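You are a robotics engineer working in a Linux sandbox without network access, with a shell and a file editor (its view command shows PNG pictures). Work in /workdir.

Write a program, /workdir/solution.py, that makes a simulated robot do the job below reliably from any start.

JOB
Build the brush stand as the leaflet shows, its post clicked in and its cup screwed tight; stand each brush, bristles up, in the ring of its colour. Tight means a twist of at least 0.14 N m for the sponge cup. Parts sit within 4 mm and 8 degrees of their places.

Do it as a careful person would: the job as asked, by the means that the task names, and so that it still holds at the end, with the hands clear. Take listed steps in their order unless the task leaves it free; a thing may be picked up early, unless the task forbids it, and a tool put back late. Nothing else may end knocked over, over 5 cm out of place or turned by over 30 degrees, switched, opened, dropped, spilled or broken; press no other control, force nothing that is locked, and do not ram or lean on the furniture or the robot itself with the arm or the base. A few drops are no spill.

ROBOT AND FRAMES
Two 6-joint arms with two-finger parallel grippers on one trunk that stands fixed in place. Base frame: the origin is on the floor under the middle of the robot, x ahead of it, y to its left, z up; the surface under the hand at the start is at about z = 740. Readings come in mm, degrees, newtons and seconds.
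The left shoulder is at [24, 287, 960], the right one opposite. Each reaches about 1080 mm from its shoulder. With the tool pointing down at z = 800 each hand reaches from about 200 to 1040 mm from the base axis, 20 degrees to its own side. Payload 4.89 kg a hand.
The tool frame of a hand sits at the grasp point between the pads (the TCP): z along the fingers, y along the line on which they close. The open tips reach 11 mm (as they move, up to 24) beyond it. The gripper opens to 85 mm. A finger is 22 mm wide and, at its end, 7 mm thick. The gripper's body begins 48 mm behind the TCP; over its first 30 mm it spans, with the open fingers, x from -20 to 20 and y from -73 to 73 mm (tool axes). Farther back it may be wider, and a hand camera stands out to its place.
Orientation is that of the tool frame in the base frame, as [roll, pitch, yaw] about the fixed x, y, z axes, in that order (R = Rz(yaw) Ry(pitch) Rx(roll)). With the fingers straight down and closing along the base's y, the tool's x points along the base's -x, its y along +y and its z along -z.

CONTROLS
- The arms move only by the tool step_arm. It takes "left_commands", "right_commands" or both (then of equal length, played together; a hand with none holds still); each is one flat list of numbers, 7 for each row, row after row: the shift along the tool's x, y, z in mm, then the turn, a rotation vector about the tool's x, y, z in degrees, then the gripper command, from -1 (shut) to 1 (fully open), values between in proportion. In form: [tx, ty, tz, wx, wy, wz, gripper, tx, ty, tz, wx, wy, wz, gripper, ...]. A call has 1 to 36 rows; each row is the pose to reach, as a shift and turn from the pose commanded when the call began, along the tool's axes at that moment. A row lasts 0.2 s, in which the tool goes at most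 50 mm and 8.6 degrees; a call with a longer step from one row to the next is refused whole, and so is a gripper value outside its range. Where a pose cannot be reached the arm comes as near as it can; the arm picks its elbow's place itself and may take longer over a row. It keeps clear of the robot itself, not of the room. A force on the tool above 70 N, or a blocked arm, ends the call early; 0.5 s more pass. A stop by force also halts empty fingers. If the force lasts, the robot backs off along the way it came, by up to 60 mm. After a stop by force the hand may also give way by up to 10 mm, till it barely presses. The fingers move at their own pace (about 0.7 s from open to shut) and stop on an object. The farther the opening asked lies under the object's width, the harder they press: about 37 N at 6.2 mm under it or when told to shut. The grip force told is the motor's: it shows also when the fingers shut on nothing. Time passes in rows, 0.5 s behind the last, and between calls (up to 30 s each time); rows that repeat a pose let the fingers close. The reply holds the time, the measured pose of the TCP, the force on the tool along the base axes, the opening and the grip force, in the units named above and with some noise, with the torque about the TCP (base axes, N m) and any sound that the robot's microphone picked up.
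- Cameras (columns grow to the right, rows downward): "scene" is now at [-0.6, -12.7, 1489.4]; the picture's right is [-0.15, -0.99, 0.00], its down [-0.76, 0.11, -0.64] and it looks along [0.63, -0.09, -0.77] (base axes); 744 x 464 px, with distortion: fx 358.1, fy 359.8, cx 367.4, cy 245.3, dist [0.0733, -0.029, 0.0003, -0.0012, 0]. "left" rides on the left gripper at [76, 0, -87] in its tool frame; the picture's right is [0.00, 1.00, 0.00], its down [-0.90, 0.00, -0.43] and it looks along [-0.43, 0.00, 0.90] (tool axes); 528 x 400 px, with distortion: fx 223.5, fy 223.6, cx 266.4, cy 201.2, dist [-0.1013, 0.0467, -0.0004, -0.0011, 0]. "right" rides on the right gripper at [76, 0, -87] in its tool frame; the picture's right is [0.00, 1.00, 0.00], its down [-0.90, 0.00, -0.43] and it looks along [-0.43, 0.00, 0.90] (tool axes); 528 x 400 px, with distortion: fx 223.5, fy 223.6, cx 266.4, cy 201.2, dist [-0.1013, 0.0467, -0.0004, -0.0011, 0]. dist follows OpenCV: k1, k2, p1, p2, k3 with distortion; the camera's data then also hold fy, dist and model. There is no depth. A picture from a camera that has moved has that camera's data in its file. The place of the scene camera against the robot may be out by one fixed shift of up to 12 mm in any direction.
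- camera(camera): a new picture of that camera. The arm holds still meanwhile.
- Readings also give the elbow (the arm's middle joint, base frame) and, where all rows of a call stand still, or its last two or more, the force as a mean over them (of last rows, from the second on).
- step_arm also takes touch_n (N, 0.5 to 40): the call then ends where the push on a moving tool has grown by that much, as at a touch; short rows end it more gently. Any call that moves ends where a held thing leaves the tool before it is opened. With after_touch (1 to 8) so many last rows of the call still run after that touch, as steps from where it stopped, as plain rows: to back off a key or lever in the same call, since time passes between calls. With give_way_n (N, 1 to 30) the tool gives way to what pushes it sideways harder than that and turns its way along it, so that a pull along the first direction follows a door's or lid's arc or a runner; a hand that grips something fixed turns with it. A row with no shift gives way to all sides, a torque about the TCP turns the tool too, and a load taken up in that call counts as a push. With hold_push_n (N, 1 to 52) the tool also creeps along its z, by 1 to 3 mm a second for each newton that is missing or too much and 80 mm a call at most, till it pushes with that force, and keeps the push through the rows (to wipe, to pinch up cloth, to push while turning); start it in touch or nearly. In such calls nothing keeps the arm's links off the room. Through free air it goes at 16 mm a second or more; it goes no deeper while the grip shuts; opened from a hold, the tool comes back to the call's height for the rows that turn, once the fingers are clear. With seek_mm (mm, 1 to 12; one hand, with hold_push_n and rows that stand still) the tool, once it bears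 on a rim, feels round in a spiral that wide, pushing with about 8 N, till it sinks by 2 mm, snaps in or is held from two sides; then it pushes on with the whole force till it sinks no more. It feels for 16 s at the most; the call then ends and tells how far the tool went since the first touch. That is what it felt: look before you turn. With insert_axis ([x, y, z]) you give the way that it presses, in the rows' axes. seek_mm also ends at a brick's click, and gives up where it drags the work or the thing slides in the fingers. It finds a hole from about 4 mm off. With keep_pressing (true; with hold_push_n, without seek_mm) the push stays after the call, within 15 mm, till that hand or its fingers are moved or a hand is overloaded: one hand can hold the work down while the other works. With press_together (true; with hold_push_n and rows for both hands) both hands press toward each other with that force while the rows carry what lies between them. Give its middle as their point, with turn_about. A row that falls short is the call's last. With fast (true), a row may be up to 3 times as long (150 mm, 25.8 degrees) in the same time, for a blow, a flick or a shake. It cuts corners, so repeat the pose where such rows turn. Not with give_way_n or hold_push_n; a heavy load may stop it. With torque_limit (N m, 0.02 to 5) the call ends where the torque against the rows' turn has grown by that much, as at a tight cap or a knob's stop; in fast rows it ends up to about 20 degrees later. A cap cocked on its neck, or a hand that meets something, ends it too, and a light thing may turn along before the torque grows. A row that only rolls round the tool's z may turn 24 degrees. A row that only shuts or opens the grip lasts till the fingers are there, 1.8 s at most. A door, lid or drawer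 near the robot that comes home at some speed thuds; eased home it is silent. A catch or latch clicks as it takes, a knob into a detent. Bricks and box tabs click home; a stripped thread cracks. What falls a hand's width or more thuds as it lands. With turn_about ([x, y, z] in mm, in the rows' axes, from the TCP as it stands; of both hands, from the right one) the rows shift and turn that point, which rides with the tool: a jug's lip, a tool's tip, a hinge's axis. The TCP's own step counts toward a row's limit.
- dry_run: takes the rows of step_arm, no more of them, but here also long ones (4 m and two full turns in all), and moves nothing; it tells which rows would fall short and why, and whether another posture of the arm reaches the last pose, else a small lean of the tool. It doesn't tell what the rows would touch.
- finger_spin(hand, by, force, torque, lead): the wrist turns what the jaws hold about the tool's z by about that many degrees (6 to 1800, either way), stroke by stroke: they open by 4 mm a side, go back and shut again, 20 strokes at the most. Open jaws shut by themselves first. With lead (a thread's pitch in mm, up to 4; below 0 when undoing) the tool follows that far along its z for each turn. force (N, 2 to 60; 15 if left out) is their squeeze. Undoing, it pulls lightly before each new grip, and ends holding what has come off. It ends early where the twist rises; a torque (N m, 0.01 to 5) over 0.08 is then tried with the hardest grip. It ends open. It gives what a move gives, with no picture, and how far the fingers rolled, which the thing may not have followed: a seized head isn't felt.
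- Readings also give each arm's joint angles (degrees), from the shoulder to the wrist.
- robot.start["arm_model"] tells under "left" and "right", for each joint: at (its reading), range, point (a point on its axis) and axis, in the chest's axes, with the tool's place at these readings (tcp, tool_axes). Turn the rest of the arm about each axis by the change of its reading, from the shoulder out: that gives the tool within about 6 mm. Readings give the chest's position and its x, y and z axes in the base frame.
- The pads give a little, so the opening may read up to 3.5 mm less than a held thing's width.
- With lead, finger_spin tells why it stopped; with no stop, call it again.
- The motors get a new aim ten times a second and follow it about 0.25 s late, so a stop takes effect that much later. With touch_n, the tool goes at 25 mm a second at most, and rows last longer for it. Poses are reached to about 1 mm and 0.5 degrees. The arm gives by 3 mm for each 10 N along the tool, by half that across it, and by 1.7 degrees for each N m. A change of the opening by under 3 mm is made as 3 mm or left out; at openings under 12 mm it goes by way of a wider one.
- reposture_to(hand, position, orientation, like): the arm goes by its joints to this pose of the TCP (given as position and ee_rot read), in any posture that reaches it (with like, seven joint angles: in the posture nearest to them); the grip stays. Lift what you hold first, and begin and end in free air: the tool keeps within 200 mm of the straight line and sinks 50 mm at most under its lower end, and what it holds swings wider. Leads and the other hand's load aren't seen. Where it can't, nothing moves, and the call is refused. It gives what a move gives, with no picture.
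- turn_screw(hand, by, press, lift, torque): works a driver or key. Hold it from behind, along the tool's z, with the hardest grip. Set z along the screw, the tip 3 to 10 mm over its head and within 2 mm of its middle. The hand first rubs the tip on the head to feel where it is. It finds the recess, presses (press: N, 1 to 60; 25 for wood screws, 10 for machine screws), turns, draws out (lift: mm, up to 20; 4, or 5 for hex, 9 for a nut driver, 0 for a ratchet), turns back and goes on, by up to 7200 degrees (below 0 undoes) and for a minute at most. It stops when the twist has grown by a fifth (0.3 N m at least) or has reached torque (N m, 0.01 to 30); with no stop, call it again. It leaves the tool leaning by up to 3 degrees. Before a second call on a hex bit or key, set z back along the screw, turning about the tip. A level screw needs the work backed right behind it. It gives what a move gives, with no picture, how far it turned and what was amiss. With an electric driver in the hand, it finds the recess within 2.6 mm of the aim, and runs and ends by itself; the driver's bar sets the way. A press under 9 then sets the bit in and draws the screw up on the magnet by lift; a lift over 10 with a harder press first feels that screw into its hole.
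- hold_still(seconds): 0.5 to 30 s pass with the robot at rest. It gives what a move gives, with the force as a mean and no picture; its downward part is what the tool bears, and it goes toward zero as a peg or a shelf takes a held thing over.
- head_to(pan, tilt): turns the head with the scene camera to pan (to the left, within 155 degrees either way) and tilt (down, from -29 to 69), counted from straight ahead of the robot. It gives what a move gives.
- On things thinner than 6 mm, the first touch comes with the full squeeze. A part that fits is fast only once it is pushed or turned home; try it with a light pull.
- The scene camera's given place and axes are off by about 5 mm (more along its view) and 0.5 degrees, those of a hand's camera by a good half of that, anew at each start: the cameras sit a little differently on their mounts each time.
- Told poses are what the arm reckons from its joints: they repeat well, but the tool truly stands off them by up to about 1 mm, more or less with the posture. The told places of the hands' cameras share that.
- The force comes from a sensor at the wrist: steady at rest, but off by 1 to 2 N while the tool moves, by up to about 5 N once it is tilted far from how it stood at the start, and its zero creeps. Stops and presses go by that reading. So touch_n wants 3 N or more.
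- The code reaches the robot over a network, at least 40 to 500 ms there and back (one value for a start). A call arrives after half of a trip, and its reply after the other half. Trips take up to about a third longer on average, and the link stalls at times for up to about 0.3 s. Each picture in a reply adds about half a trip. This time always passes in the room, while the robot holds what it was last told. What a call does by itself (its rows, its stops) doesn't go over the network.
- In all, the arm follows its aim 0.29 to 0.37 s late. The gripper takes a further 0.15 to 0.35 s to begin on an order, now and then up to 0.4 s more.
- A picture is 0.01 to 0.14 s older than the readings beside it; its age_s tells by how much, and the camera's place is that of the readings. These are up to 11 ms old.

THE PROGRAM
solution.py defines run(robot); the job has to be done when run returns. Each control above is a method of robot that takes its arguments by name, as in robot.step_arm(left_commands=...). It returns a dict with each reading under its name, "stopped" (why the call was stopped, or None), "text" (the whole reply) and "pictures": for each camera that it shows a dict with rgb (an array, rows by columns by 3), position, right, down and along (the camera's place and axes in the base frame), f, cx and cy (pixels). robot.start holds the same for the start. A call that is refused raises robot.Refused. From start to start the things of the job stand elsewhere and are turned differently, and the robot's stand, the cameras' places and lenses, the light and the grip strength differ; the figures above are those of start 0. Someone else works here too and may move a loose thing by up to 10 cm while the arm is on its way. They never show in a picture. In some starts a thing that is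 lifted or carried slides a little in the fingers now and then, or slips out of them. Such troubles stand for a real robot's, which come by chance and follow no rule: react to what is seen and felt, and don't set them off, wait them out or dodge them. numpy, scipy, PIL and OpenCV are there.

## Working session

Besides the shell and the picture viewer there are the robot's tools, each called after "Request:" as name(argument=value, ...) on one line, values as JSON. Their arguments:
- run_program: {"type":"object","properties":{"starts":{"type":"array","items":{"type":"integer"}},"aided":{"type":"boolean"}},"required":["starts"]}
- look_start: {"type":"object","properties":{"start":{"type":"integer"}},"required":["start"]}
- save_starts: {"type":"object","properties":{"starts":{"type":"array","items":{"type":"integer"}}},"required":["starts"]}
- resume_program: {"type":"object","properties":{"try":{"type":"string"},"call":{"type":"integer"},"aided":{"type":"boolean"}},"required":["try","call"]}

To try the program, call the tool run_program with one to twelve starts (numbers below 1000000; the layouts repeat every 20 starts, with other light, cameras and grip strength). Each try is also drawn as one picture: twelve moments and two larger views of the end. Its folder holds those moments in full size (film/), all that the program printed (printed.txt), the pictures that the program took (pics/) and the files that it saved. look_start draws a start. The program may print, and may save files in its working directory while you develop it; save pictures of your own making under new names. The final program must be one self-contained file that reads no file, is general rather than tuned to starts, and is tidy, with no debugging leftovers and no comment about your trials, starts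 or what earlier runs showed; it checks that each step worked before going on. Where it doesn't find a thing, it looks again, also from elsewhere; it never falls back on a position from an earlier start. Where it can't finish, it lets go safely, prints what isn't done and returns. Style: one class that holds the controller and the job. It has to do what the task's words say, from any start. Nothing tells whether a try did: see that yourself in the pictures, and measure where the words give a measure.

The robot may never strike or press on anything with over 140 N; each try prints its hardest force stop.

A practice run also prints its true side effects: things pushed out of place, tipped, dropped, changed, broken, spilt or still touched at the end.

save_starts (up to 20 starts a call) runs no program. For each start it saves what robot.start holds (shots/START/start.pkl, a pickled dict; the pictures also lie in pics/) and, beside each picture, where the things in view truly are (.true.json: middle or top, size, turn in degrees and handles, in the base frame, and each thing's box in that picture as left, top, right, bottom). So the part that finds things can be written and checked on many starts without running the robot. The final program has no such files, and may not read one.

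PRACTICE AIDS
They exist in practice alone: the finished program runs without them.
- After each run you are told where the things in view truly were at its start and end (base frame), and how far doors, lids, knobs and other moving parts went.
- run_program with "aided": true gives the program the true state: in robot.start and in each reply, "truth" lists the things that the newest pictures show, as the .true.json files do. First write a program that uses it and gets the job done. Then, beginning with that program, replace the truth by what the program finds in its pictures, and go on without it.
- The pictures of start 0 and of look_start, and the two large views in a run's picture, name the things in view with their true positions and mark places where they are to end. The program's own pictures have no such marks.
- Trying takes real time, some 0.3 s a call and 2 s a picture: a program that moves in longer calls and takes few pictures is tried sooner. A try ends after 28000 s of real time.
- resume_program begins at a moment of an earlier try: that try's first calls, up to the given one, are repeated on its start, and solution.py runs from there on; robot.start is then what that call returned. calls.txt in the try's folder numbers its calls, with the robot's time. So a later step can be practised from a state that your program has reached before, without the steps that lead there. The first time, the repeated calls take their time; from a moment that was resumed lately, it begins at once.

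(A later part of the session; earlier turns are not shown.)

View /workdir/pics/all0.png

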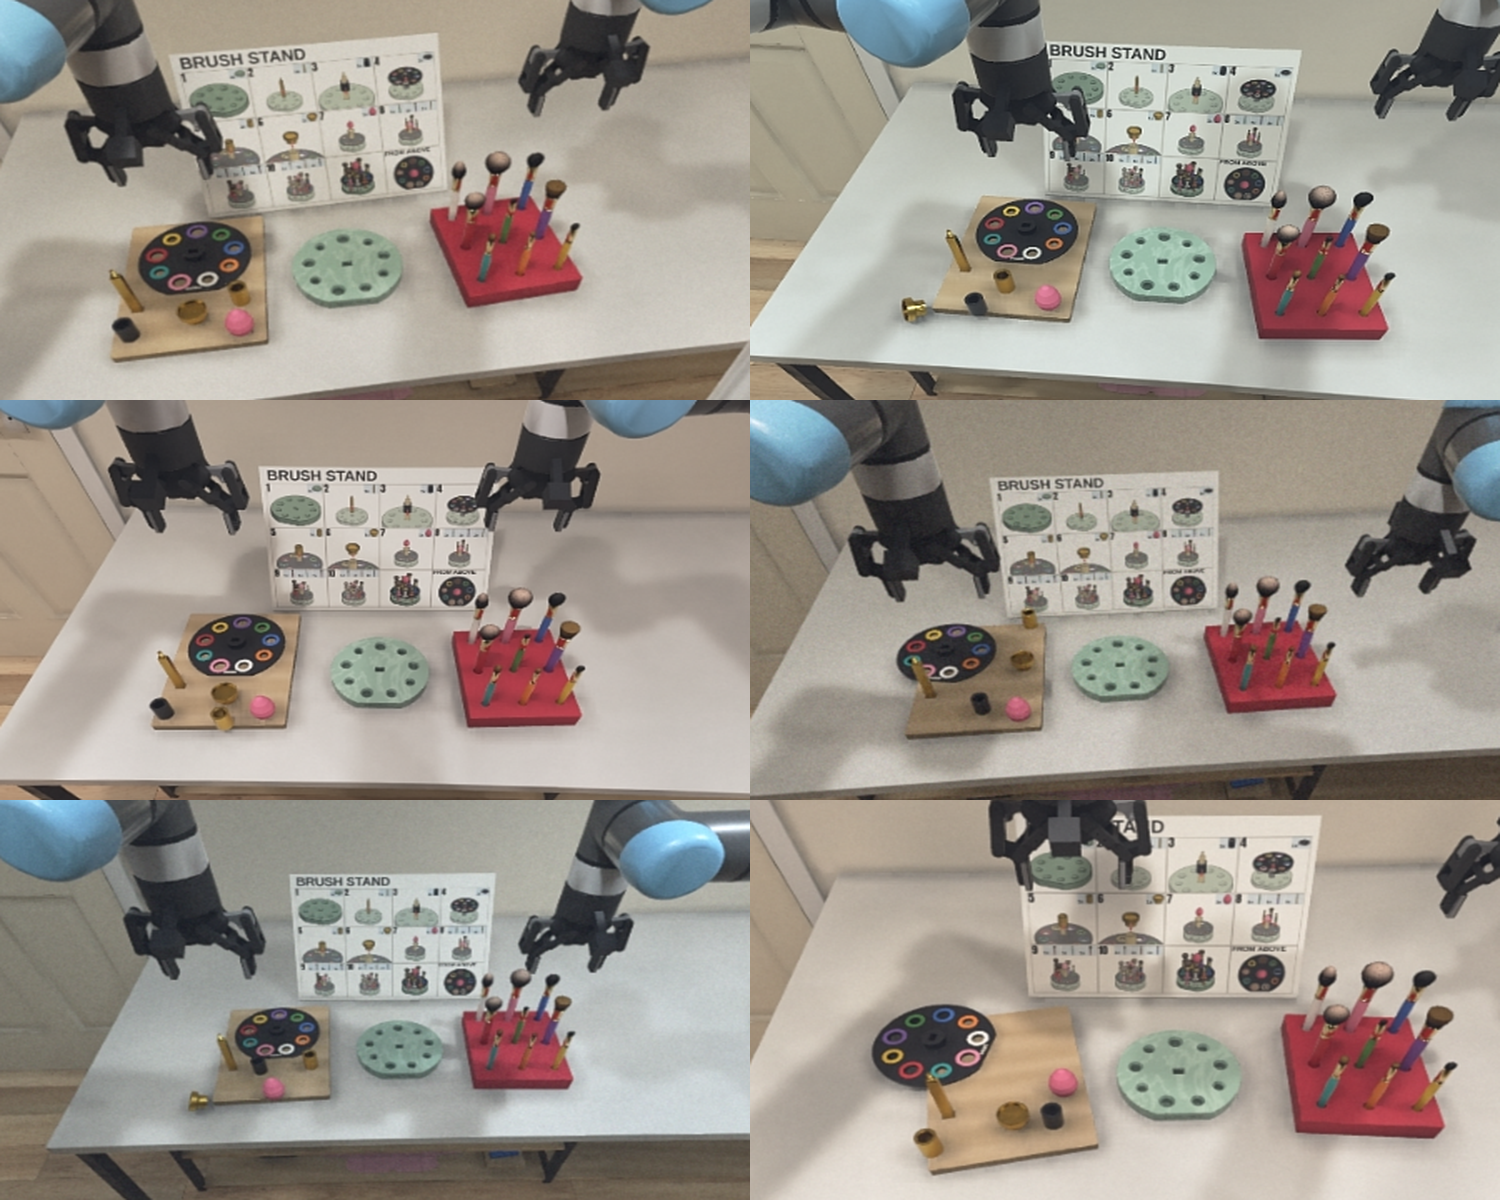

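View /workdir/pics/all1.png

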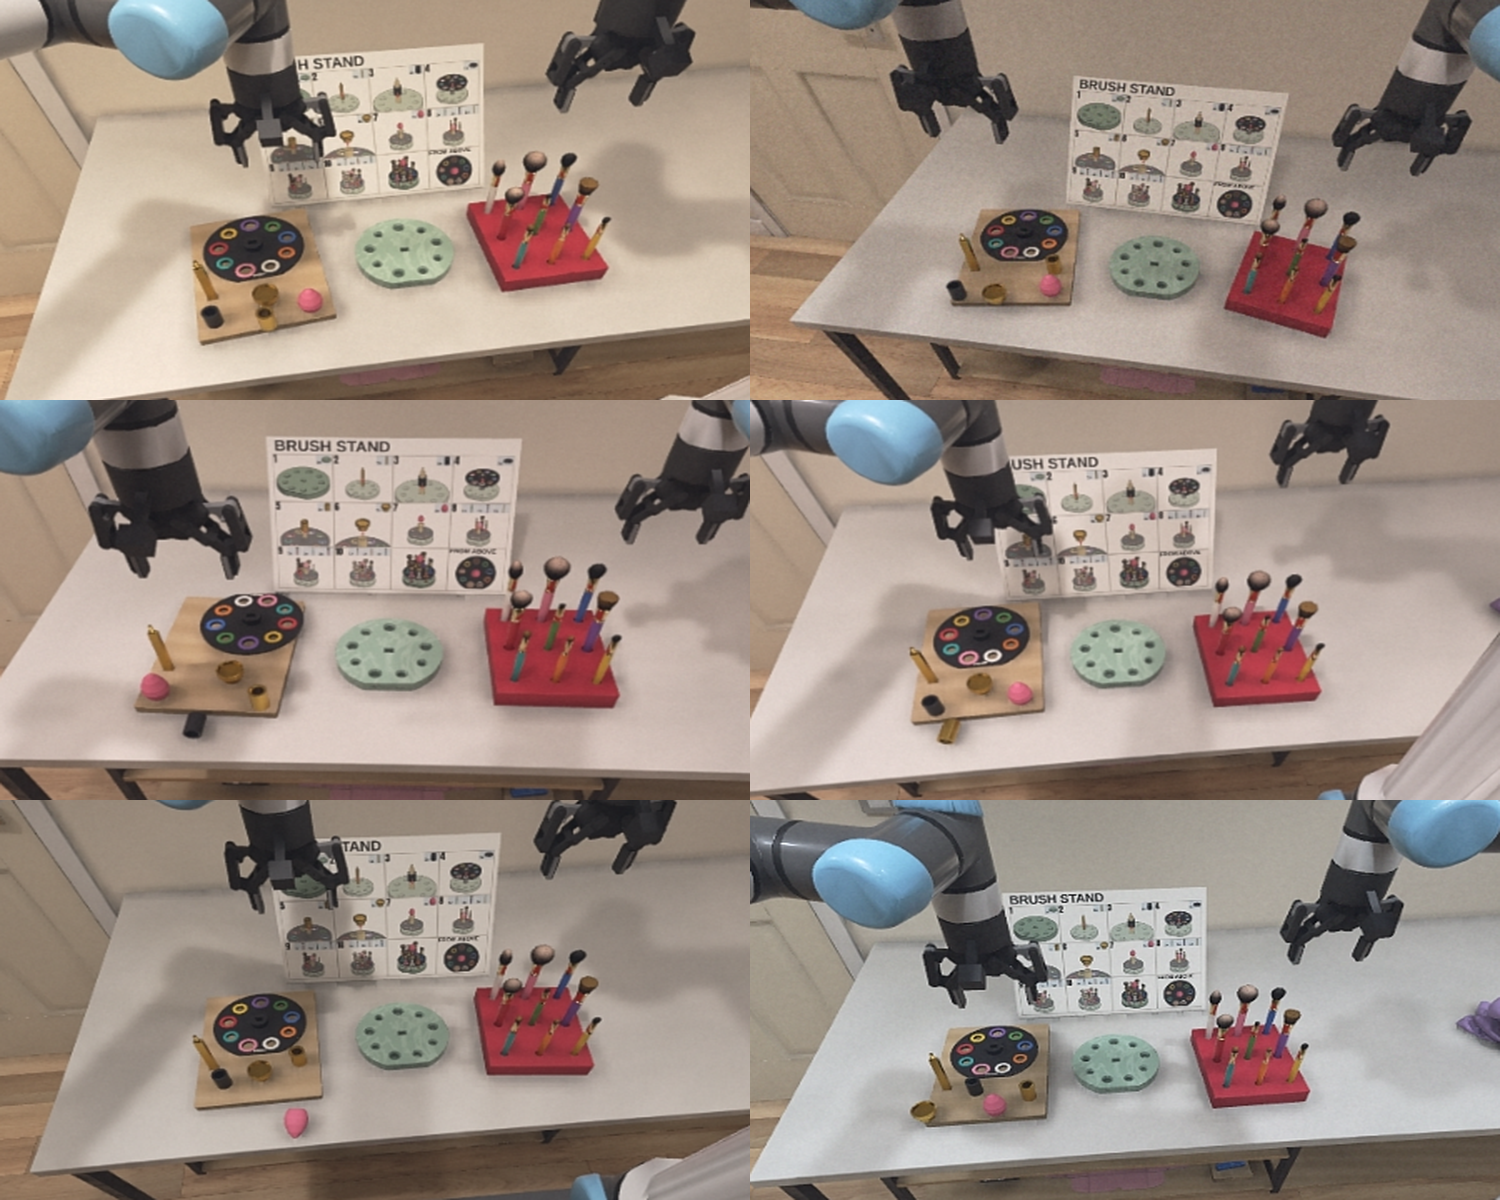

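View /workdir/pics/all2.png

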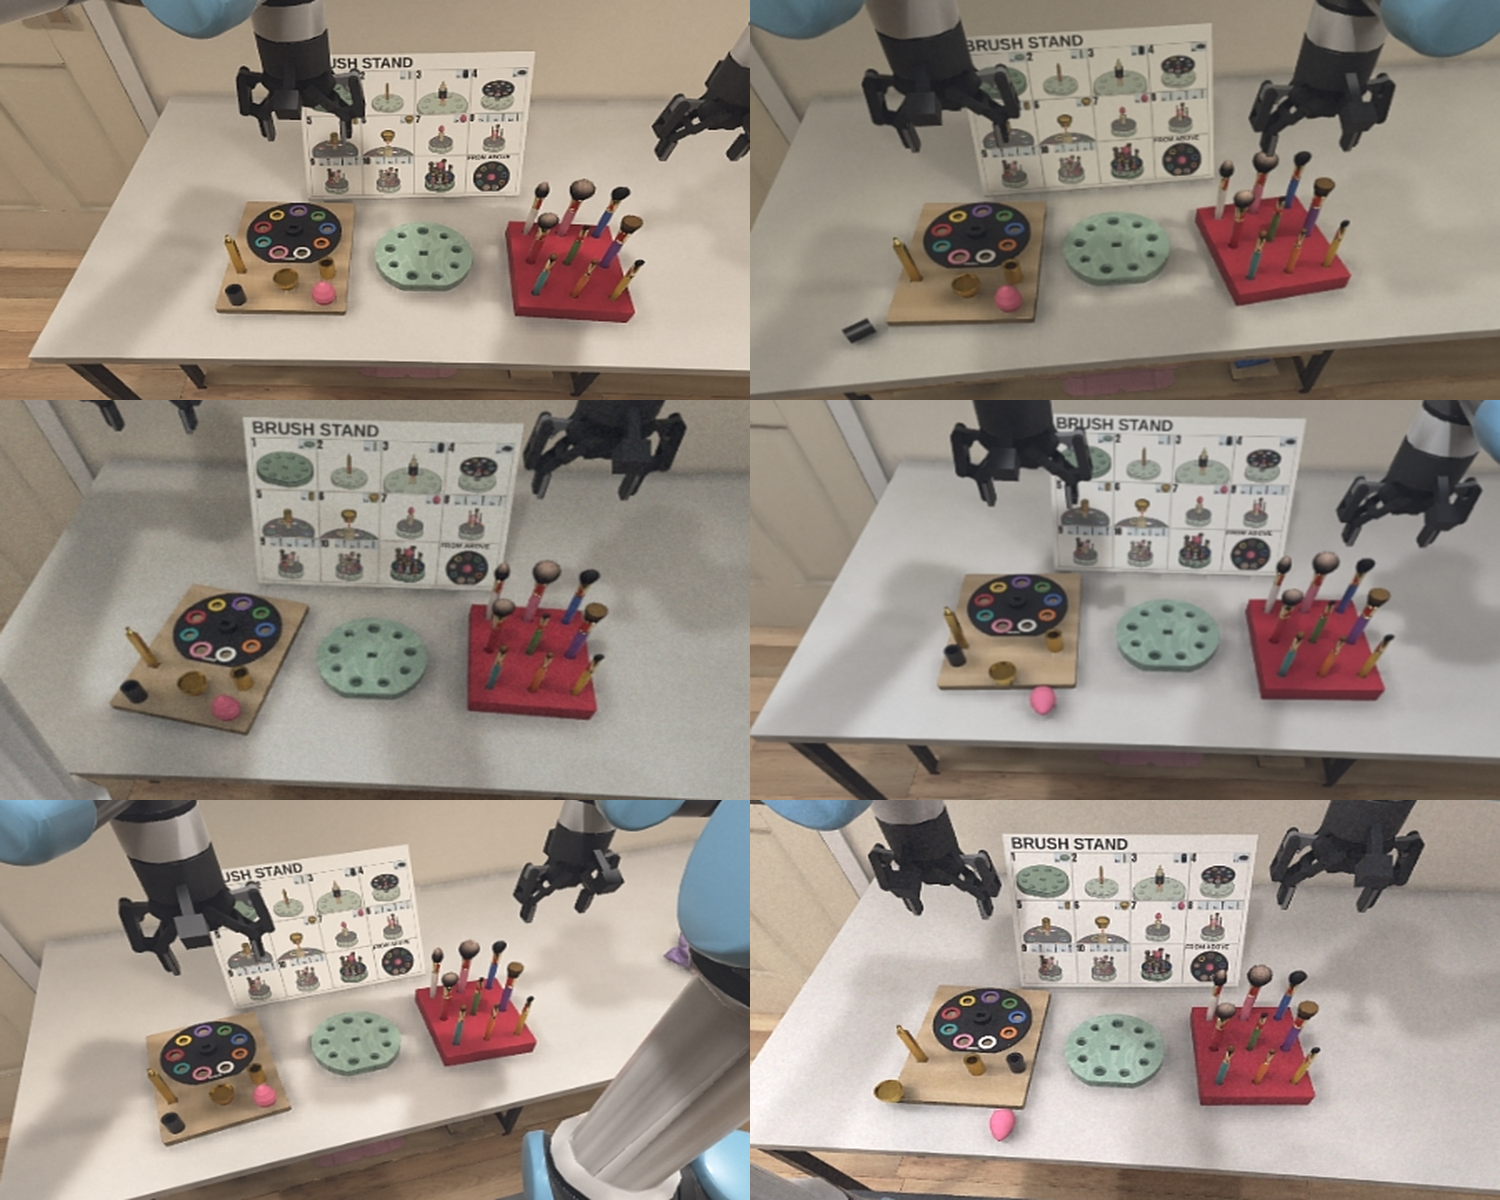

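View /workdir/pics/all3.png

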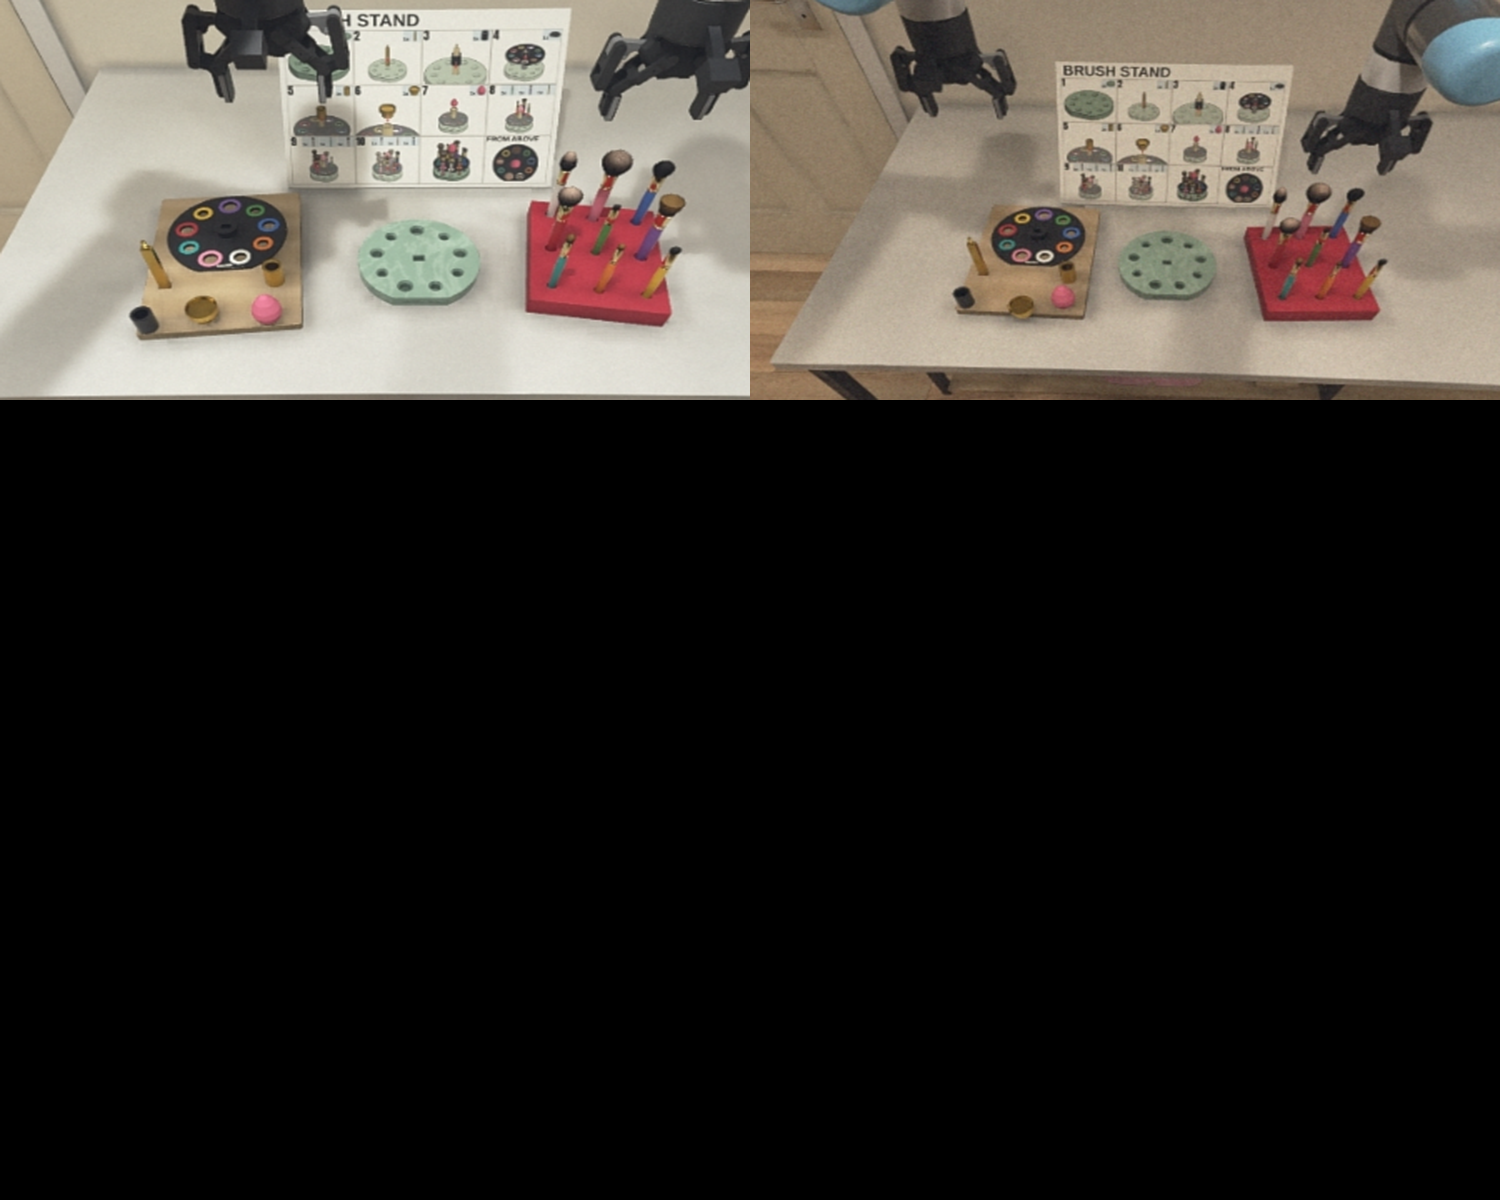

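Request:
look_start(start=1)

```text
t: 0.0
left_position: [534.7, 169.4, 1045.9]
left_ee_rot: [179.6, 0.0, 179.8]
left_contact_force: [0.0, 0.0, 0.0]
left_moment: [0.0, 0.0, 0.0]
left_opening: 85.3
left_grasp_force: 0.0
left_joint angles: [13.6, 5.5, 0.0, 98.6, 104.0, 90.4, 13.4]
left_elbow: [96.9, 404.1, 1383.2]
right_position: [705.7, -329.3, 1014.3]
right_ee_rot: [180.0, 0.0, 180.0]
right_contact_force: [0.0, 0.0, 0.0]
right_moment: [0.0, 0.0, 0.0]
right_opening: 85.3
right_grasp_force: 0.0
right_joint angles: [-3.9, 21.9, 0.0, 82.6, 104.5, 90.0, -3.9]
right_elbow: [218.0, -423.8, 1354.1]
chest position: [-0.1, -0.1, 960.0]
chest axes: [[1.0, 0.0004, 0.0], [-0.0004, 1.0, 0.0], [0.0, 0.0, 1.0]]
head pan, tilt: [4.7, 51.3]
pictures: runs/002_start1/pics/000_scene.png, runs/002_start1/pics/000_right.png, runs/002_start1/pics/000_left.png
```

View /workdir/runs/002_start1/pics/000_scene.png

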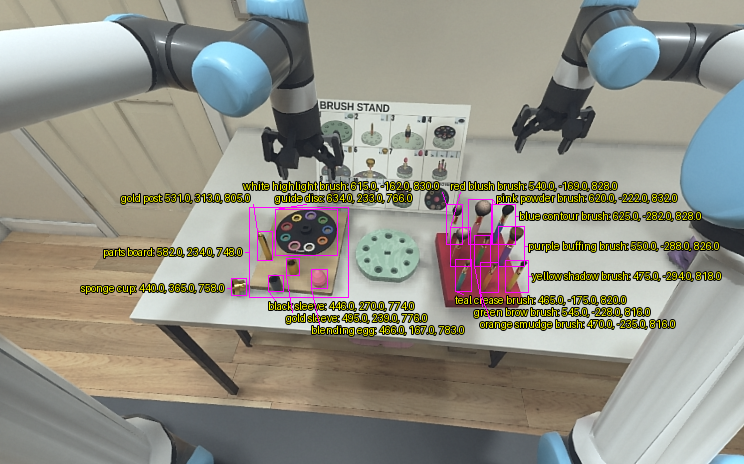

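```bash
cd /workdir && python3 -c "
import json,pickle
names=set()
for s in range(20):
    for c in ['scene','left','right']:
        J=json.load(open(f'shots/{s}/pics/000_{c}.true.json'))
        for t in J['things']:
            names.add((t['name'],tuple(t.keys())))
            if t['tilt']!=0 and c=='scene': print(s,t)
for n in sorted(names): print(n)
for s in range(20):
    d=pickle.load(open(f'shots/{s}/start.pkl','rb'))
    print(s,[(c,p['f'],p['cx'],p['cy'],p['rgb'].shape,list(p['dist'])) for c,p in d['pictures'].items() if c!='right'])
"; ls runs/*
```

```text
1 {'name': 'sponge cup', 'centre': [440.0, 365.0, 758.0], 'size': [41.0, 41.0, 27.0], 'yaw': 44.0, 'tilt': 69, 'foot_top_z': [727.0, 789.0], 'box': [231, 278, 246, 295]}
4 {'name': 'sponge cup', 'centre': [533.0, 316.0, 758.0], 'size': [41.0, 41.0, 27.0], 'yaw': -165.0, 'tilt': 68, 'foot_top_z': [729.0, 786.0], 'box': [253, 273, 264, 288]}
8 {'name': 'black sleeve', 'centre': [505.0, 274.0, 753.0], 'size': [27.0, 27.0, 36.0], 'yaw': 90.0, 'tilt': 90, 'foot_top_z': [734.0, 772.0], 'box': [250, 288, 264, 307]}
9 {'name': 'gold sleeve', 'centre': [369.0, 232.0, 754.0], 'size': [27.0, 27.0, 40.0], 'yaw': 81.0, 'tilt': 90, 'foot_top_z': [735.0, 772.0], 'box': [252, 293, 267, 312]}
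10 {'name': 'blending egg', 'centre': [334.0, 98.0, 757.0], 'size': [39.0, 39.0, 54.0], 'yaw': -94.0, 'tilt': 113, 'foot_top_z': [726.0, 789.0], 'box': [310, 286, 325, 307]}
13 {'name': 'black sleeve', 'centre': [483.0, 326.0, 754.0], 'size': [27.0, 27.0, 36.0], 'yaw': 32.0, 'tilt': 90, 'foot_top_z': [736.0, 771.0], 'box': [195, 293, 216, 311]}
15 {'name': 'blending egg', 'centre': [409.0, 137.0, 761.0], 'size': [39.0, 39.0, 54.0], 'yaw': -79.0, 'tilt': 77, 'foot_top_z': [732.0, 790.0], 'box': [308, 270, 323, 290]}
17 {'name': 'blending egg', 'centre': [295.0, 208.0, 758.0], 'size': [39.0, 39.0, 54.0], 'yaw': 75.0, 'tilt': 98, 'foot_top_z': [729.0, 787.0], 'box': [284, 287, 299, 309]}
('black sleeve', ('name', 'centre', 'size', 'yaw', 'tilt', 'foot_top_z'))
('black sleeve', ('name', 'centre', 'size', 'yaw', 'tilt', 'foot_top_z', 'box'))
('blending egg', ('name', 'centre', 'size', 'yaw', 'tilt', 'foot_top_z'))
('blending egg', ('name', 'centre', 'size', 'yaw', 'tilt', 'foot_top_z', 'box'))
('blue contour brush', ('name', 'centre', 'size', 'yaw', 'tilt', 'foot_top_z'))
('blue contour brush', ('name', 'centre', 'size', 'yaw', 'tilt', 'foot_top_z', 'box'))
('brush block', ('name', 'centre', 'size', 'yaw', 'tilt', 'foot_top_z', 'box'))
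('gold post', ('name', 'centre', 'size', 'yaw', 'tilt', 'foot_top_z'))
('gold post', ('name', 'centre', 'size', 'yaw', 'tilt', 'foot_top_z', 'box'))
('gold sleeve', ('name', 'centre', 'size', 'yaw', 'tilt', 'foot_top_z'))
('gold sleeve', ('name', 'centre', 'size', 'yaw', 'tilt', 'foot_top_z', 'box'))
('green brow brush', ('name', 'centre', 'size', 'yaw', 'tilt', 'foot_top_z'))
('green brow brush', ('name', 'centre', 'size', 'yaw', 'tilt', 'foot_top_z', 'box'))
('guide disc', ('name', 'centre', 'size', 'yaw', 'tilt', 'foot_top_z'))
('guide disc', ('name', 'centre', 'size', 'yaw', 'tilt', 'foot_top_z', 'box'))
('orange smudge brush', ('name', 'centre', 'size', 'yaw', 'tilt', 'foot_top_z'))
('orange smudge brush', ('name', 'centre', 'size', 'yaw', 'tilt', 'foot_top_z', 'box'))
('parts board', ('name', 'centre', 'size', 'yaw', 'tilt', 'foot_top_z', 'box'))
('pink powder brush', ('name', 'centre', 'size', 'yaw', 'tilt', 'foot_top_z'))
('pink powder brush', ('name', 'centre', 'size', 'yaw', 'tilt', 'foot_top_z', 'box'))
('purple buffing brush', ('name', 'centre', 'size', 'yaw', 'tilt', 'foot_top_z'))
('purple buffing brush', ('name', 'centre', 'size', 'yaw', 'tilt', 'foot_top_z', 'box'))
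('red blush brush', ('name', 'centre', 'size', 'yaw', 'tilt', 'foot_top_z'))
('red blush brush', ('name', 'centre', 'size', 'yaw', 'tilt', 'foot_top_z', 'box'))
('sponge cup', ('name', 'centre', 'size', 'yaw', 'tilt', 'foot_top_z'))
('sponge cup', ('name', 'centre', 'size', 'yaw', 'tilt', 'foot_top_z', 'box'))
('teal crease brush', ('name', 'centre', 'size', 'yaw', 'tilt', 'foot_top_z'))
('teal crease brush', ('name', 'centre', 'size', 'yaw', 'tilt', 'foot_top_z', 'box'))
('white highlight brush', ('name', 'centre', 'size', 'yaw', 'tilt', 'foot_top_z'))
('white highlight brush', ('name', 'centre', 'size', 'yaw', 'tilt', 'foot_top_z', 'box'))
('yellow shadow brush', ('name', 'centre', 'size', 'yaw', 'tilt', 'foot_top_z'))
('yellow shadow brush', ('name', 'centre', 'size', 'yaw', 'tilt', 'foot_top_z', 'box'))
0 [('scene', 358.1, 367.4, 245.3, (464, 744, 3), [np.float64(0.0733), np.float64(-0.029), np.float64(0.0003), np.float64(-0.0012), np.float64(0.0)]), ('left', 223.5, 266.4, 201.2, (400, 528, 3), [np.float64(-0.1013), np.float64(0.0467), np.float64(-0.0004), np.float64(-0.0011), np.float64(0.0)])]
1 [('scene', 340.0, 367.4, 245.3, (464, 744, 3), [np.float64(0.0733), np.float64(-0.029), np.float64(0.0003), np.float64(-0.0012), np.float64(0.0)]), ('left', 223.5, 266.4, 201.2, (400, 528, 3), [np.float64(-0.1013), np.float64(0.0467), np.float64(-0.0004), np.float64(-0.0011), np.float64(0.0)])]
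2 [('scene', 307.0, 367.4, 245.3, (464, 744, 3), [np.float64(0.0733), np.float64(-0.029), np.float64(0.0003), np.float64(-0.0012), np.float64(0.0)]), ('left', 223.5, 266.4, 201.2, (400, 528, 3), [np.float64(-0.1013), np.float64(0.0467), np.float64(-0.0004), np.float64(-0.0011), np.float64(0.0)])]
3 [('scene', 337.7, 367.4, 245.3, (464, 744, 3), [np.float64(0.0733), np.float64(-0.029), np.float64(0.0003), np.float64(-0.0012), np.float64(0.0)]), ('left', 223.5, 266.4, 201.2, (400, 528, 3), [np.float64(-0.1013), np.float64(0.0467), np.float64(-0.0004), np.float64(-0.0011), np.float64(0.0)])]
4 [('scene', 296.2, 367.4, 245.3, (464, 744, 3), [np.float64(0.0733), np.float64(-0.029), np.float64(0.0003), np.float64(-0.0012), np.float64(0.0)]), ('left', 223.5, 266.4, 201.2, (400, 528, 3), [np.float64(-0.1013), np.float64(0.0467), np.float64(-0.0004), np.float64(-0.0011), np.float64(0.0)])]
5 [('scene', 382.9, 367.4, 245.3, (464, 744, 3), [np.float64(0.0733), np.float64(-0.029), np.float64(0.0003), np.float64(-0.0012), np.float64(0.0)]), ('left', 223.5, 266.4, 201.2, (400, 528, 3), [np.float64(-0.1013), np.float64(0.0467), np.float64(-0.0004), np.float64(-0.0011), np.float64(0.0)])]
6 [('scene', 323.9, 367.4, 245.3, (464, 744, 3), [np.float64(0.0733), np.float64(-0.029), np.float64(0.0003), np.float64(-0.0012), np.float64(0.0)]), ('left', 223.5, 266.4, 201.2, (400, 528, 3), [np.float64(-0.1013), np.float64(0.0467), np.float64(-0.0004), np.float64(-0.0011), np.float64(0.0)])]
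7 [('scene', 302.9, 367.4, 245.3, (464, 744, 3), [np.float64(0.0733), np.float64(-0.029), np.float64(0.0003), np.float64(-0.0012), np.float64(0.0)]), ('left', 223.5, 266.4, 201.2, (400, 528, 3), [np.float64(-0.1013), np.float64(0.0467), np.float64(-0.0004), np.float64(-0.0011), np.float64(0.0)])]
8 [('scene', 375.5, 367.4, 245.3, (464, 744, 3), [np.float64(0.0733), np.float64(-0.029), np.float64(0.0003), np.float64(-0.0012), np.float64(0.0)]), ('left', 223.5, 266.4, 201.2, (400, 528, 3), [np.float64(-0.1013), np.float64(0.0467), np.float64(-0.0004), np.float64(-0.0011), np.float64(0.0)])]
9 [('scene', 299.8, 367.4, 245.3, (464, 744, 3), [np.float64(0.0733), np.float64(-0.029), np.float64(0.0003), np.float64(-0.0012), np.float64(0.0)]), ('left', 223.5, 266.4, 201.2, (400, 528, 3), [np.float64(-0.1013), np.float64(0.0467), np.float64(-0.0004), np.float64(-0.0011), np.float64(0.0)])]
10 [('scene', 293.3, 367.4, 245.3, (464, 744, 3), [np.float64(0.0733), np.float64(-0.029), np.float64(0.0003), np.float64(-0.0012), np.float64(0.0)]), ('left', 223.5, 266.4, 201.2, (400, 528, 3), [np.float64(-0.1013), np.float64(0.0467), np.float64(-0.0004), np.float64(-0.0011), np.float64(0.0)])]
11 [('scene', 302.6, 367.4, 245.3, (464, 744, 3), [np.float64(0.0733), np.float64(-0.029), np.float64(0.0003), np.float64(-0.0012), np.float64(0.0)]), ('left', 223.5, 266.4, 201.2, (400, 528, 3), [np.float64(-0.1013), np.float64(0.0467), np.float64(-0.0004), np.float64(-0.0011), np.float64(0.0)])]
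12 [('scene', 313.6, 367.4, 245.3, (464, 744, 3), [np.float64(0.0733), np.float64(-0.029), np.float64(0.0003), np.float64(-0.0012), np.float64(0.0)]), ('left', 223.5, 266.4, 201.2, (400, 528, 3), [np.float64(-0.1013), np.float64(0.0467), np.float64(-0.0004), np.float64(-0.0011), np.float64(0.0)])]
13 [('scene', 355.7, 367.4, 245.3, (464, 744, 3), [np.float64(0.0733), np.float64(-0.029), np.float64(0.0003), np.float64(-0.0012), np.float64(0.0)]), ('left', 223.5, 266.4, 201.2, (400, 528, 3), [np.float64(-0.1013), np.float64(0.0467), np.float64(-0.0004), np.float64(-0.0011), np.float64(0.0)])]
14 [('scene', 337.6, 367.4, 245.3, (464, 744, 3), [np.float64(0.0733), np.float64(-0.029), np.float64(0.0003), np.float64(-0.0012), np.float64(0.0)]), ('left', 223.5, 266.4, 201.2, (400, 528, 3), [np.float64(-0.1013), np.float64(0.0467), np.float64(-0.0004), np.float64(-0.0011), np.float64(0.0)])]
15 [('scene', 335.3, 367.4, 245.3, (464, 744, 3), [np.float64(0.0733), np.float64(-0.029), np.float64(0.0003), np.float64(-0.0012), np.float64(0.0)]), ('left', 223.5, 266.4, 201.2, (400, 528, 3), [np.float64(-0.1013), np.float64(0.0467), np.float64(-0.0004), np.float64(-0.0011), np.float64(0.0)])]
16 [('scene', 293.6, 367.4, 245.3, (464, 744, 3), [np.float64(0.0733), np.float64(-0.029), np.float64(0.0003), np.float64(-0.0012), np.float64(0.0)]), ('left', 223.5, 266.4, 201.2, (400, 528, 3), [np.float64(-0.1013), np.float64(0.0467), np.float64(-0.0004), np.float64(-0.0011), np.float64(0.0)])]
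17 [('scene', 299.0, 367.4, 245.3, (464, 744, 3), [np.float64(0.0733), np.float64(-0.029), np.float64(0.0003), np.float64(-0.0012), np.float64(0.0)]), ('left', 223.5, 266.4, 201.2, (400, 528, 3), [np.float64(-0.1013), np.float64(0.0467), np.float64(-0.0004), np.float64(-0.0011), np.float64(0.0)])]
18 [('scene', 391.1, 367.4, 245.3, (464, 744, 3), [np.float64(0.0733), np.float64(-0.029), np.float64(0.0003), np.float64(-0.0012), np.float64(0.0)]), ('left', 223.5, 266.4, 201.2, (400, 528, 3), [np.float64(-0.1013), np.float64(0.0467), np.float64(-0.0004), np.float64(-0.0011), np.float64(0.0)])]
19 [('scene', 313.6, 367.4, 245.3, (464, 744, 3), [np.float64(0.0733), np.float64(-0.029), np.float64(0.0003), np.float64(-0.0012), np.float64(0.0)]), ('left', 223.5, 266.4, 201.2, (400, 528, 3), [np.float64(-0.1013), np.float64(0.0467), np.float64(-0.0004), np.float64(-0.0011), np.float64(0.0)])]
pics
```

```bash
mkdir -p /workdir/dev && cd /workdir && cat > dev/lib0.py <<'EOF'
import numpy as np, cv2, pickle, os, time
from scipy.spatial.transform import Rotation as Rot

def rot(axis, deg):
    a=np.asarray(axis,float); return Rot.from_rotvec(a/np.linalg.norm(a)*np.radians(deg)).as_matrix()
DOWN=np.diag([-1.,1.,-1.])
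def ori(yaw=0,pitch=0,roll=0):
    # pitch>0: the fingers lean forward (towards the heading)
    return rot([0,0,1],yaw)@rot([0,1,0],-pitch)@DOWN@rot([0,0,1],roll)

class Bot:
    def __init__(s,robot):
        s.r=robot; s.last=dict(robot.start); s.g={h:s.last[h+'_opening']/42.5-1 if s.last[h+'_grasp_force']<3 else -1 for h in('left','right')}
        s.g={h:float(np.clip(v,-1,1)) for h,v in s.g.items()}
        s.n=0
    def upd(s,r):
        s.last.update(r); return r
    def pose(s,h):
        return np.array(s.last[h+'_position'],float),Rot.from_euler('xyz',s.last[h+'_ee_rot'],degrees=True).as_matrix()
    def move(s,h,p=None,R=None,g=None,step=35,turn=7,hold=1,**kw):
        p0,R0=s.pose(h)
        p=p0 if p is None else np.asarray(p,float); R=R0 if R is None else R
        if g is not None: s.g[h]=g
        d=R0.T@(p-p0); w=np.degrees(Rot.from_matrix(R0.T@R).as_rotvec())
        n=int(max(1,np.ceil(np.linalg.norm(d)/step),np.ceil(np.linalg.norm(w)/turn)))
        if n>34:
            s.move(h,(p+p0)/2,R0@Rot.from_rotvec(np.radians(w/2)).as_matrix(),step=step,turn=turn,hold=0,**kw)
            return s.move(h,p,R,step=step,turn=turn,hold=hold,**kw)
        rows=[]
        for i in list(range(1,n+1))+[n]*hold:
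            rows+=[*(d*i/n),*(w*i/n),s.g[h]]
        r=s.upd(s.r.step_arm(**{h+'_commands':[float(x) for x in rows]},**kw))
        if r['stopped']: print('stopped',r['stopped'])
        return r
    def grip(s,h,mm,**kw):
        s.g[h]=float(np.clip(mm/42.5-1,-1,1))
        return s.upd(s.r.step_arm(**{h+'_commands':[0,0,0,0,0,0,s.g[h]]*2},**kw))
    def pic(s,c,name=None):
        r=s.upd(s.r.camera(camera=c)); P=r['pictures'][c]
        s.n+=1
        if name: pickle.dump({'pic':P,'read':{k:v for k,v in s.last.items() if k not in('pictures','text')}},open(f'{name}.pkl','wb'))
        return P
    def look(s,h,target,dist,yaw=0,pitch=0,name=None,g=None):
        R=ori(yaw,pitch); along=R@np.array([-.43,0,.9027]); c=np.asarray(target,float)-along*dist
        p=c-R@np.array([76,0,-87.])
        s.move(h,p,R,g=g)
        print(name,p.round(),s.pose(h)[0])
        return s.pic(h,name)
    def show(s,h,tag=''):
        L=s.last
        print(tag,'t',L['t'],h,L[h+'_position'],L[h+'_ee_rot'],'F',L[h+'_contact_force'],'M',L[h+'_moment'],'open',L[h+'_opening'],L[h+'_grasp_force'],L.get('stopped'))
EOF
cat > dev/e1.py <<'EOF'
def run(robot):
    b=Bot(robot)
    print(os.getcwd(), os.listdir('.'))
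    print([t['name'] for t in robot.start.get('truth',[])] if not isinstance(robot.start.get('truth'),dict) else robot.start['truth'])
    r=b.move('left',[500,150,1030]); print(r['text']); print(r.keys(), r['pictures'].keys())
    b.look('left',[790,-20,860],330,pitch=35,name='leaf0')
    for i,(y,z) in enumerate([(80,930),(-120,930),(-120,830),(80,830)]):
        b.look('left',[770+(z-830)*0.3,y,z],220,pitch=30,name=f'leaf{i+1}')
    b.move('left',[570,0,1000],ori())
    b.look('left',[575,-50,760],260,pitch=-25,name='base0')
    b.look('left',[575,-50,760],170,pitch=-25,name='base1')
    b.move('left',[570,0,1000],ori())
    b.look('left',[630,183,760],260,pitch=-25,name='disc0')
    b.look('left',[630,183,760],190,pitch=-10,name='disc1')
    b.move('left',[500,180,1000],ori())
    b.look('left',[490,180,770],200,pitch=-10,name='parts0')
    b.look('left',[490,140,780],200,pitch=30,name='parts1')
    b.look('left',[500,260,800],200,pitch=35,name='parts2')
    b.move('left',[450,180,1000],ori())
    b.look('right',[574,-297,830],300,pitch=30,name='br0')
    b.look('right',[574,-297,830],260,pitch=50,name='br1')
    r=b.pic('scene','sc')
    print(b.last['text'])
EOF
cat dev/lib0.py dev/e1.py > solution.py
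```

```text
(no output)
```

Request:
run_program(starts=[0], aided=true)

```text
start 0: the program ran to its end; ended at 45 s after 34 calls; force stops 0; side effects: none; picture: runs/003_start0/film.png
truly, at the start (base frame, mm): black sleeve middle [475.0, 265.0, 774.0], turned -143.0 degrees; guide disc middle [630.0, 183.0, 766.0], turned -90.0 degrees; gold sleeve middle [521.0, 113.0, 776.0], turned -90.0 degrees; blending egg middle [463.0, 113.0, 783.0], turned -90.0 degrees; pink powder brush middle [650.0, -292.0, 832.0], turned -86.0 degrees; teal crease brush middle [496.0, -242.0, 820.0], turned -86.0 degrees; red blush brush middle [571.0, -237.0, 828.0], turned -86.0 degrees; yellow shadow brush middle [504.0, -362.0, 818.0], turned -86.0 degrees; purple buffing brush middle [579.0, -357.0, 826.0], turned -86.0 degrees; green brow brush middle [575.0, -297.0, 816.0], turned -86.0 degrees; blue contour brush middle [654.0, -352.0, 828.0], turned -86.0 degrees; orange smudge brush middle [500.0, -302.0, 816.0], turned -86.0 degrees; white highlight brush middle [645.0, -232.0, 830.0], turned -86.0 degrees; gold post middle [525.0, 261.0, 805.0], turned -90.0 degrees; sponge cup middle [495.0, 178.0, 769.0], turned -90.0 degrees; brush block middle [574.0, -297.0, 758.0], turned -86.0 degrees
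truly, at the end (base frame, mm): black sleeve middle [475.0, 265.0, 774.0], turned -143.0 degrees; guide disc middle [630.0, 183.0, 766.0], turned -90.0 degrees; gold sleeve middle [521.0, 113.0, 776.0], turned -90.0 degrees; blending egg middle [463.0, 113.0, 783.0], turned -90.0 degrees; pink powder brush middle [650.0, -292.0, 832.0], turned -86.0 degrees; teal crease brush middle [496.0, -242.0, 820.0], turned -86.0 degrees; red blush brush middle [571.0, -237.0, 828.0], turned -86.0 degrees; yellow shadow brush middle [504.0, -362.0, 818.0], turned -86.0 degrees; purple buffing brush middle [579.0, -357.0, 826.0], turned -86.0 degrees; green brow brush middle [575.0, -297.0, 816.0], turned -86.0 degrees; blue contour brush middle [654.0, -352.0, 828.0], turned -86.0 degrees; orange smudge brush middle [500.0, -302.0, 816.0], turned -86.0 degrees; white highlight brush middle [645.0, -232.0, 830.0], turned -86.0 degrees; gold post middle [525.0, 261.0, 805.0], turned -90.0 degrees; sponge cup middle [495.0, 178.0, 769.0], turned -90.0 degrees; brush block middle [574.0, -297.0, 758.0], turned -86.0 degrees
/workdir/runs/003_start0 ['.link', 'solution.py', 'printed.txt', 'pics']
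['black sleeve', 'guide disc', 'gold sleeve', 'blending egg', 'pink powder brush', 'teal crease brush', 'red blush brush', 'yellow shadow brush', 'purple buffing brush', 'green brow brush', 'blue contour brush', 'orange smudge brush', 'white highlight brush', 'gold post', 'sponge cup', 'brush block']
t: 1.4
left_position: [499.8, 150.1, 1030.3]
left_ee_rot: [180.0, 0.1, -179.9]
left_contact_force: [0.0, -0.2, 0.4]
left_moment: [0.02, 0.01, 0.01]
left_opening: 85.1
left_grasp_force: 0.0
left_joint angles: [16.5, 3.0, 0.0, 103.6, 106.7, 90.0, 16.5]
left_elbow: [79.0, 407.0, 1383.9]
right_position: [618.3, -358.5, 1030.6]
right_ee_rot: [-179.8, 0.1, -179.9]
right_contact_force: [-0.2, -0.3, 0.0]
right_moment: [0.06, -0.02, 0.01]
right_opening: 85.1
right_grasp_force: 0.0
right_joint angles: [-7.4, 9.2, 0.0, 96.6, 106.0, 90.2, -7.5]
right_elbow: [127.9, -422.0, 1379.9]
left joints allow a turn about the tool's z of: [190.0, -150.0]
chest position: [-0.0, -0.1, 960.2]
chest axes: [[1.0, 0.0, 0.0], [0.0, 1.0, 0.0], [0.0, 0.0, 1.0]]
head pan, tilt: [-8.5, 50.5]
dict_keys(['stopped', 'text', 't', 'left_position', 'left_ee_rot', 'left_contact_force', 'left_moment', 'left_opening', 'left_grasp_force', 'left_joint angles', 'left_elbow', 'right_position', 'right_ee_rot', 'right_contact_force', 'right_moment', 'right_opening', 'right_grasp_force', 'right_joint angles', 'right_elbow', "left joints allow a turn about the tool's z of", 'chest position', 'chest axes', 'head pan, tilt', 'truth', 'pictures']) dict_keys([])
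leaf0 [615. -20. 995.] [614.5 -20.3 994.8]
leaf1 [ 728.   80. 1017.] [ 728.8   80.4 1017.1]
leaf2 [ 728. -120. 1017.] [ 727.6 -120.5 1016.7]
leaf3 [ 698. -120.  917.] [ 698.2 -119.8  917.3]
leaf4 [698.  80. 917.] [699.   80.8 918.7]
base0 [605. -50. 909.] [605.1 -50.3 908.6]
base1 [606. -50. 819.] [606.1 -49.8 818.9]
disc0 [660. 183. 909.] [660.6 182.6 908.9]
disc1 [639. 183. 844.] [639.2 183.  844. ]
parts0 [496. 180. 864.] [496.4 180.  863.4]
parts1 [435. 140. 856.] [434.9 139.7 856.1]
parts2 [438. 260. 871.] [437.8 260.1 870.5]
br0 [ 436. -297.  963.] [ 435.8 -297.4  962.4]
br1 [ 438. -297.  898.] [ 437.  -296.5  922.3]
taken
```

```bash
cd /workdir && ls runs/003_start0 runs/003_start0/pics; cat runs/003_start0/calls.txt | head -20; cat > dev/mont.py <<'EOF'
import sys,pickle,numpy as np
from PIL import Image, ImageDraw
def load(f):
    if f.endswith('.pkl'): return Image.fromarray(pickle.load(open(f,'rb'))['pic']['rgb'])
    return Image.open(f).convert('RGB')
if __name__=='__main__':
    out=sys.argv[1]; sc=float(sys.argv[2]); cols=int(sys.argv[3]); fs=sys.argv[4:]
    ims=[]
    for f in fs:
        im=load(f)
        if im.size==(528,400): im=im.rotate(180)
        im=im.resize((int(im.size[0]*sc),int(im.size[1]*sc)),Image.LANCZOS)
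        ImageDraw.Draw(im).text((4,4),'/'.join(f.split('/')[-3:]),fill=(255,255,0))
        ims.append(im)
    w=max(i.size[0] for i in ims);h=max(i.size[1] for i in ims)
    W=Image.new('RGB',(w*cols,h*((len(ims)+cols-1)//cols)))
    for k,im in enumerate(ims): W.paste(im,(k%cols*w,k//cols*h))
    W.save(out)
EOF
cd runs/003_start0; python3 ../../dev/mont.py ../../pics/a.png 1.8 2 leaf[1-4].pkl;  python3 ../../dev/mont.py ../../pics/b.png 1.8 2 base?.pkl disc?.pkl; python3 ../../dev/mont.py ../../pics/c.png 1.8 2 parts?.pkl br0.pkl
```

```text
runs/003_start0:
base0.pkl
base1.pkl
br0.pkl
br1.pkl
calls.txt
disc0.pkl
disc1.pkl
film
film.png
leaf0.pkl
leaf1.pkl
leaf2.pkl
leaf3.pkl
leaf4.pkl
parts0.pkl
parts1.pkl
parts2.pkl
pics
printed.txt
sc.pkl
solution.py

runs/003_start0/pics:
000_left.json
000_left.png
000_right.json
000_right.png
000_scene.json
000_scene.png
003_left.json
003_left.png
006_left.json
006_left.png
008_left.json
008_left.png
010_left.json
010_left.png
013_left.json
013_left.png
017_left.json
017_left.png
019_left.json
019_left.png
023_left.json
023_left.png
025_left.json
025_left.png
029_left.json
029_left.png
031_left.json
031_left.png
034_left.json
034_left.png
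038_right.json
038_right.png
040_right.json
040_right.png
041_scene.json
041_scene.png
1 1.4 s step_arm
2 3.7 s step_arm
3 4.0 s camera
4 6.2 s step_arm
5 6.5 s camera
6 8.9 s step_arm
7 9.2 s camera
8 11.1 s step_arm
9 11.4 s camera
10 13.8 s step_arm
11 14.1 s camera
12 16.4 s step_arm
13 18.3 s step_arm
14 18.6 s camera
15 20.4 s step_arm
16 20.7 s camera
17 23.1 s step_arm
18 25.6 s step_arm
19 25.9 s camera
20 27.9 s step_arm
```

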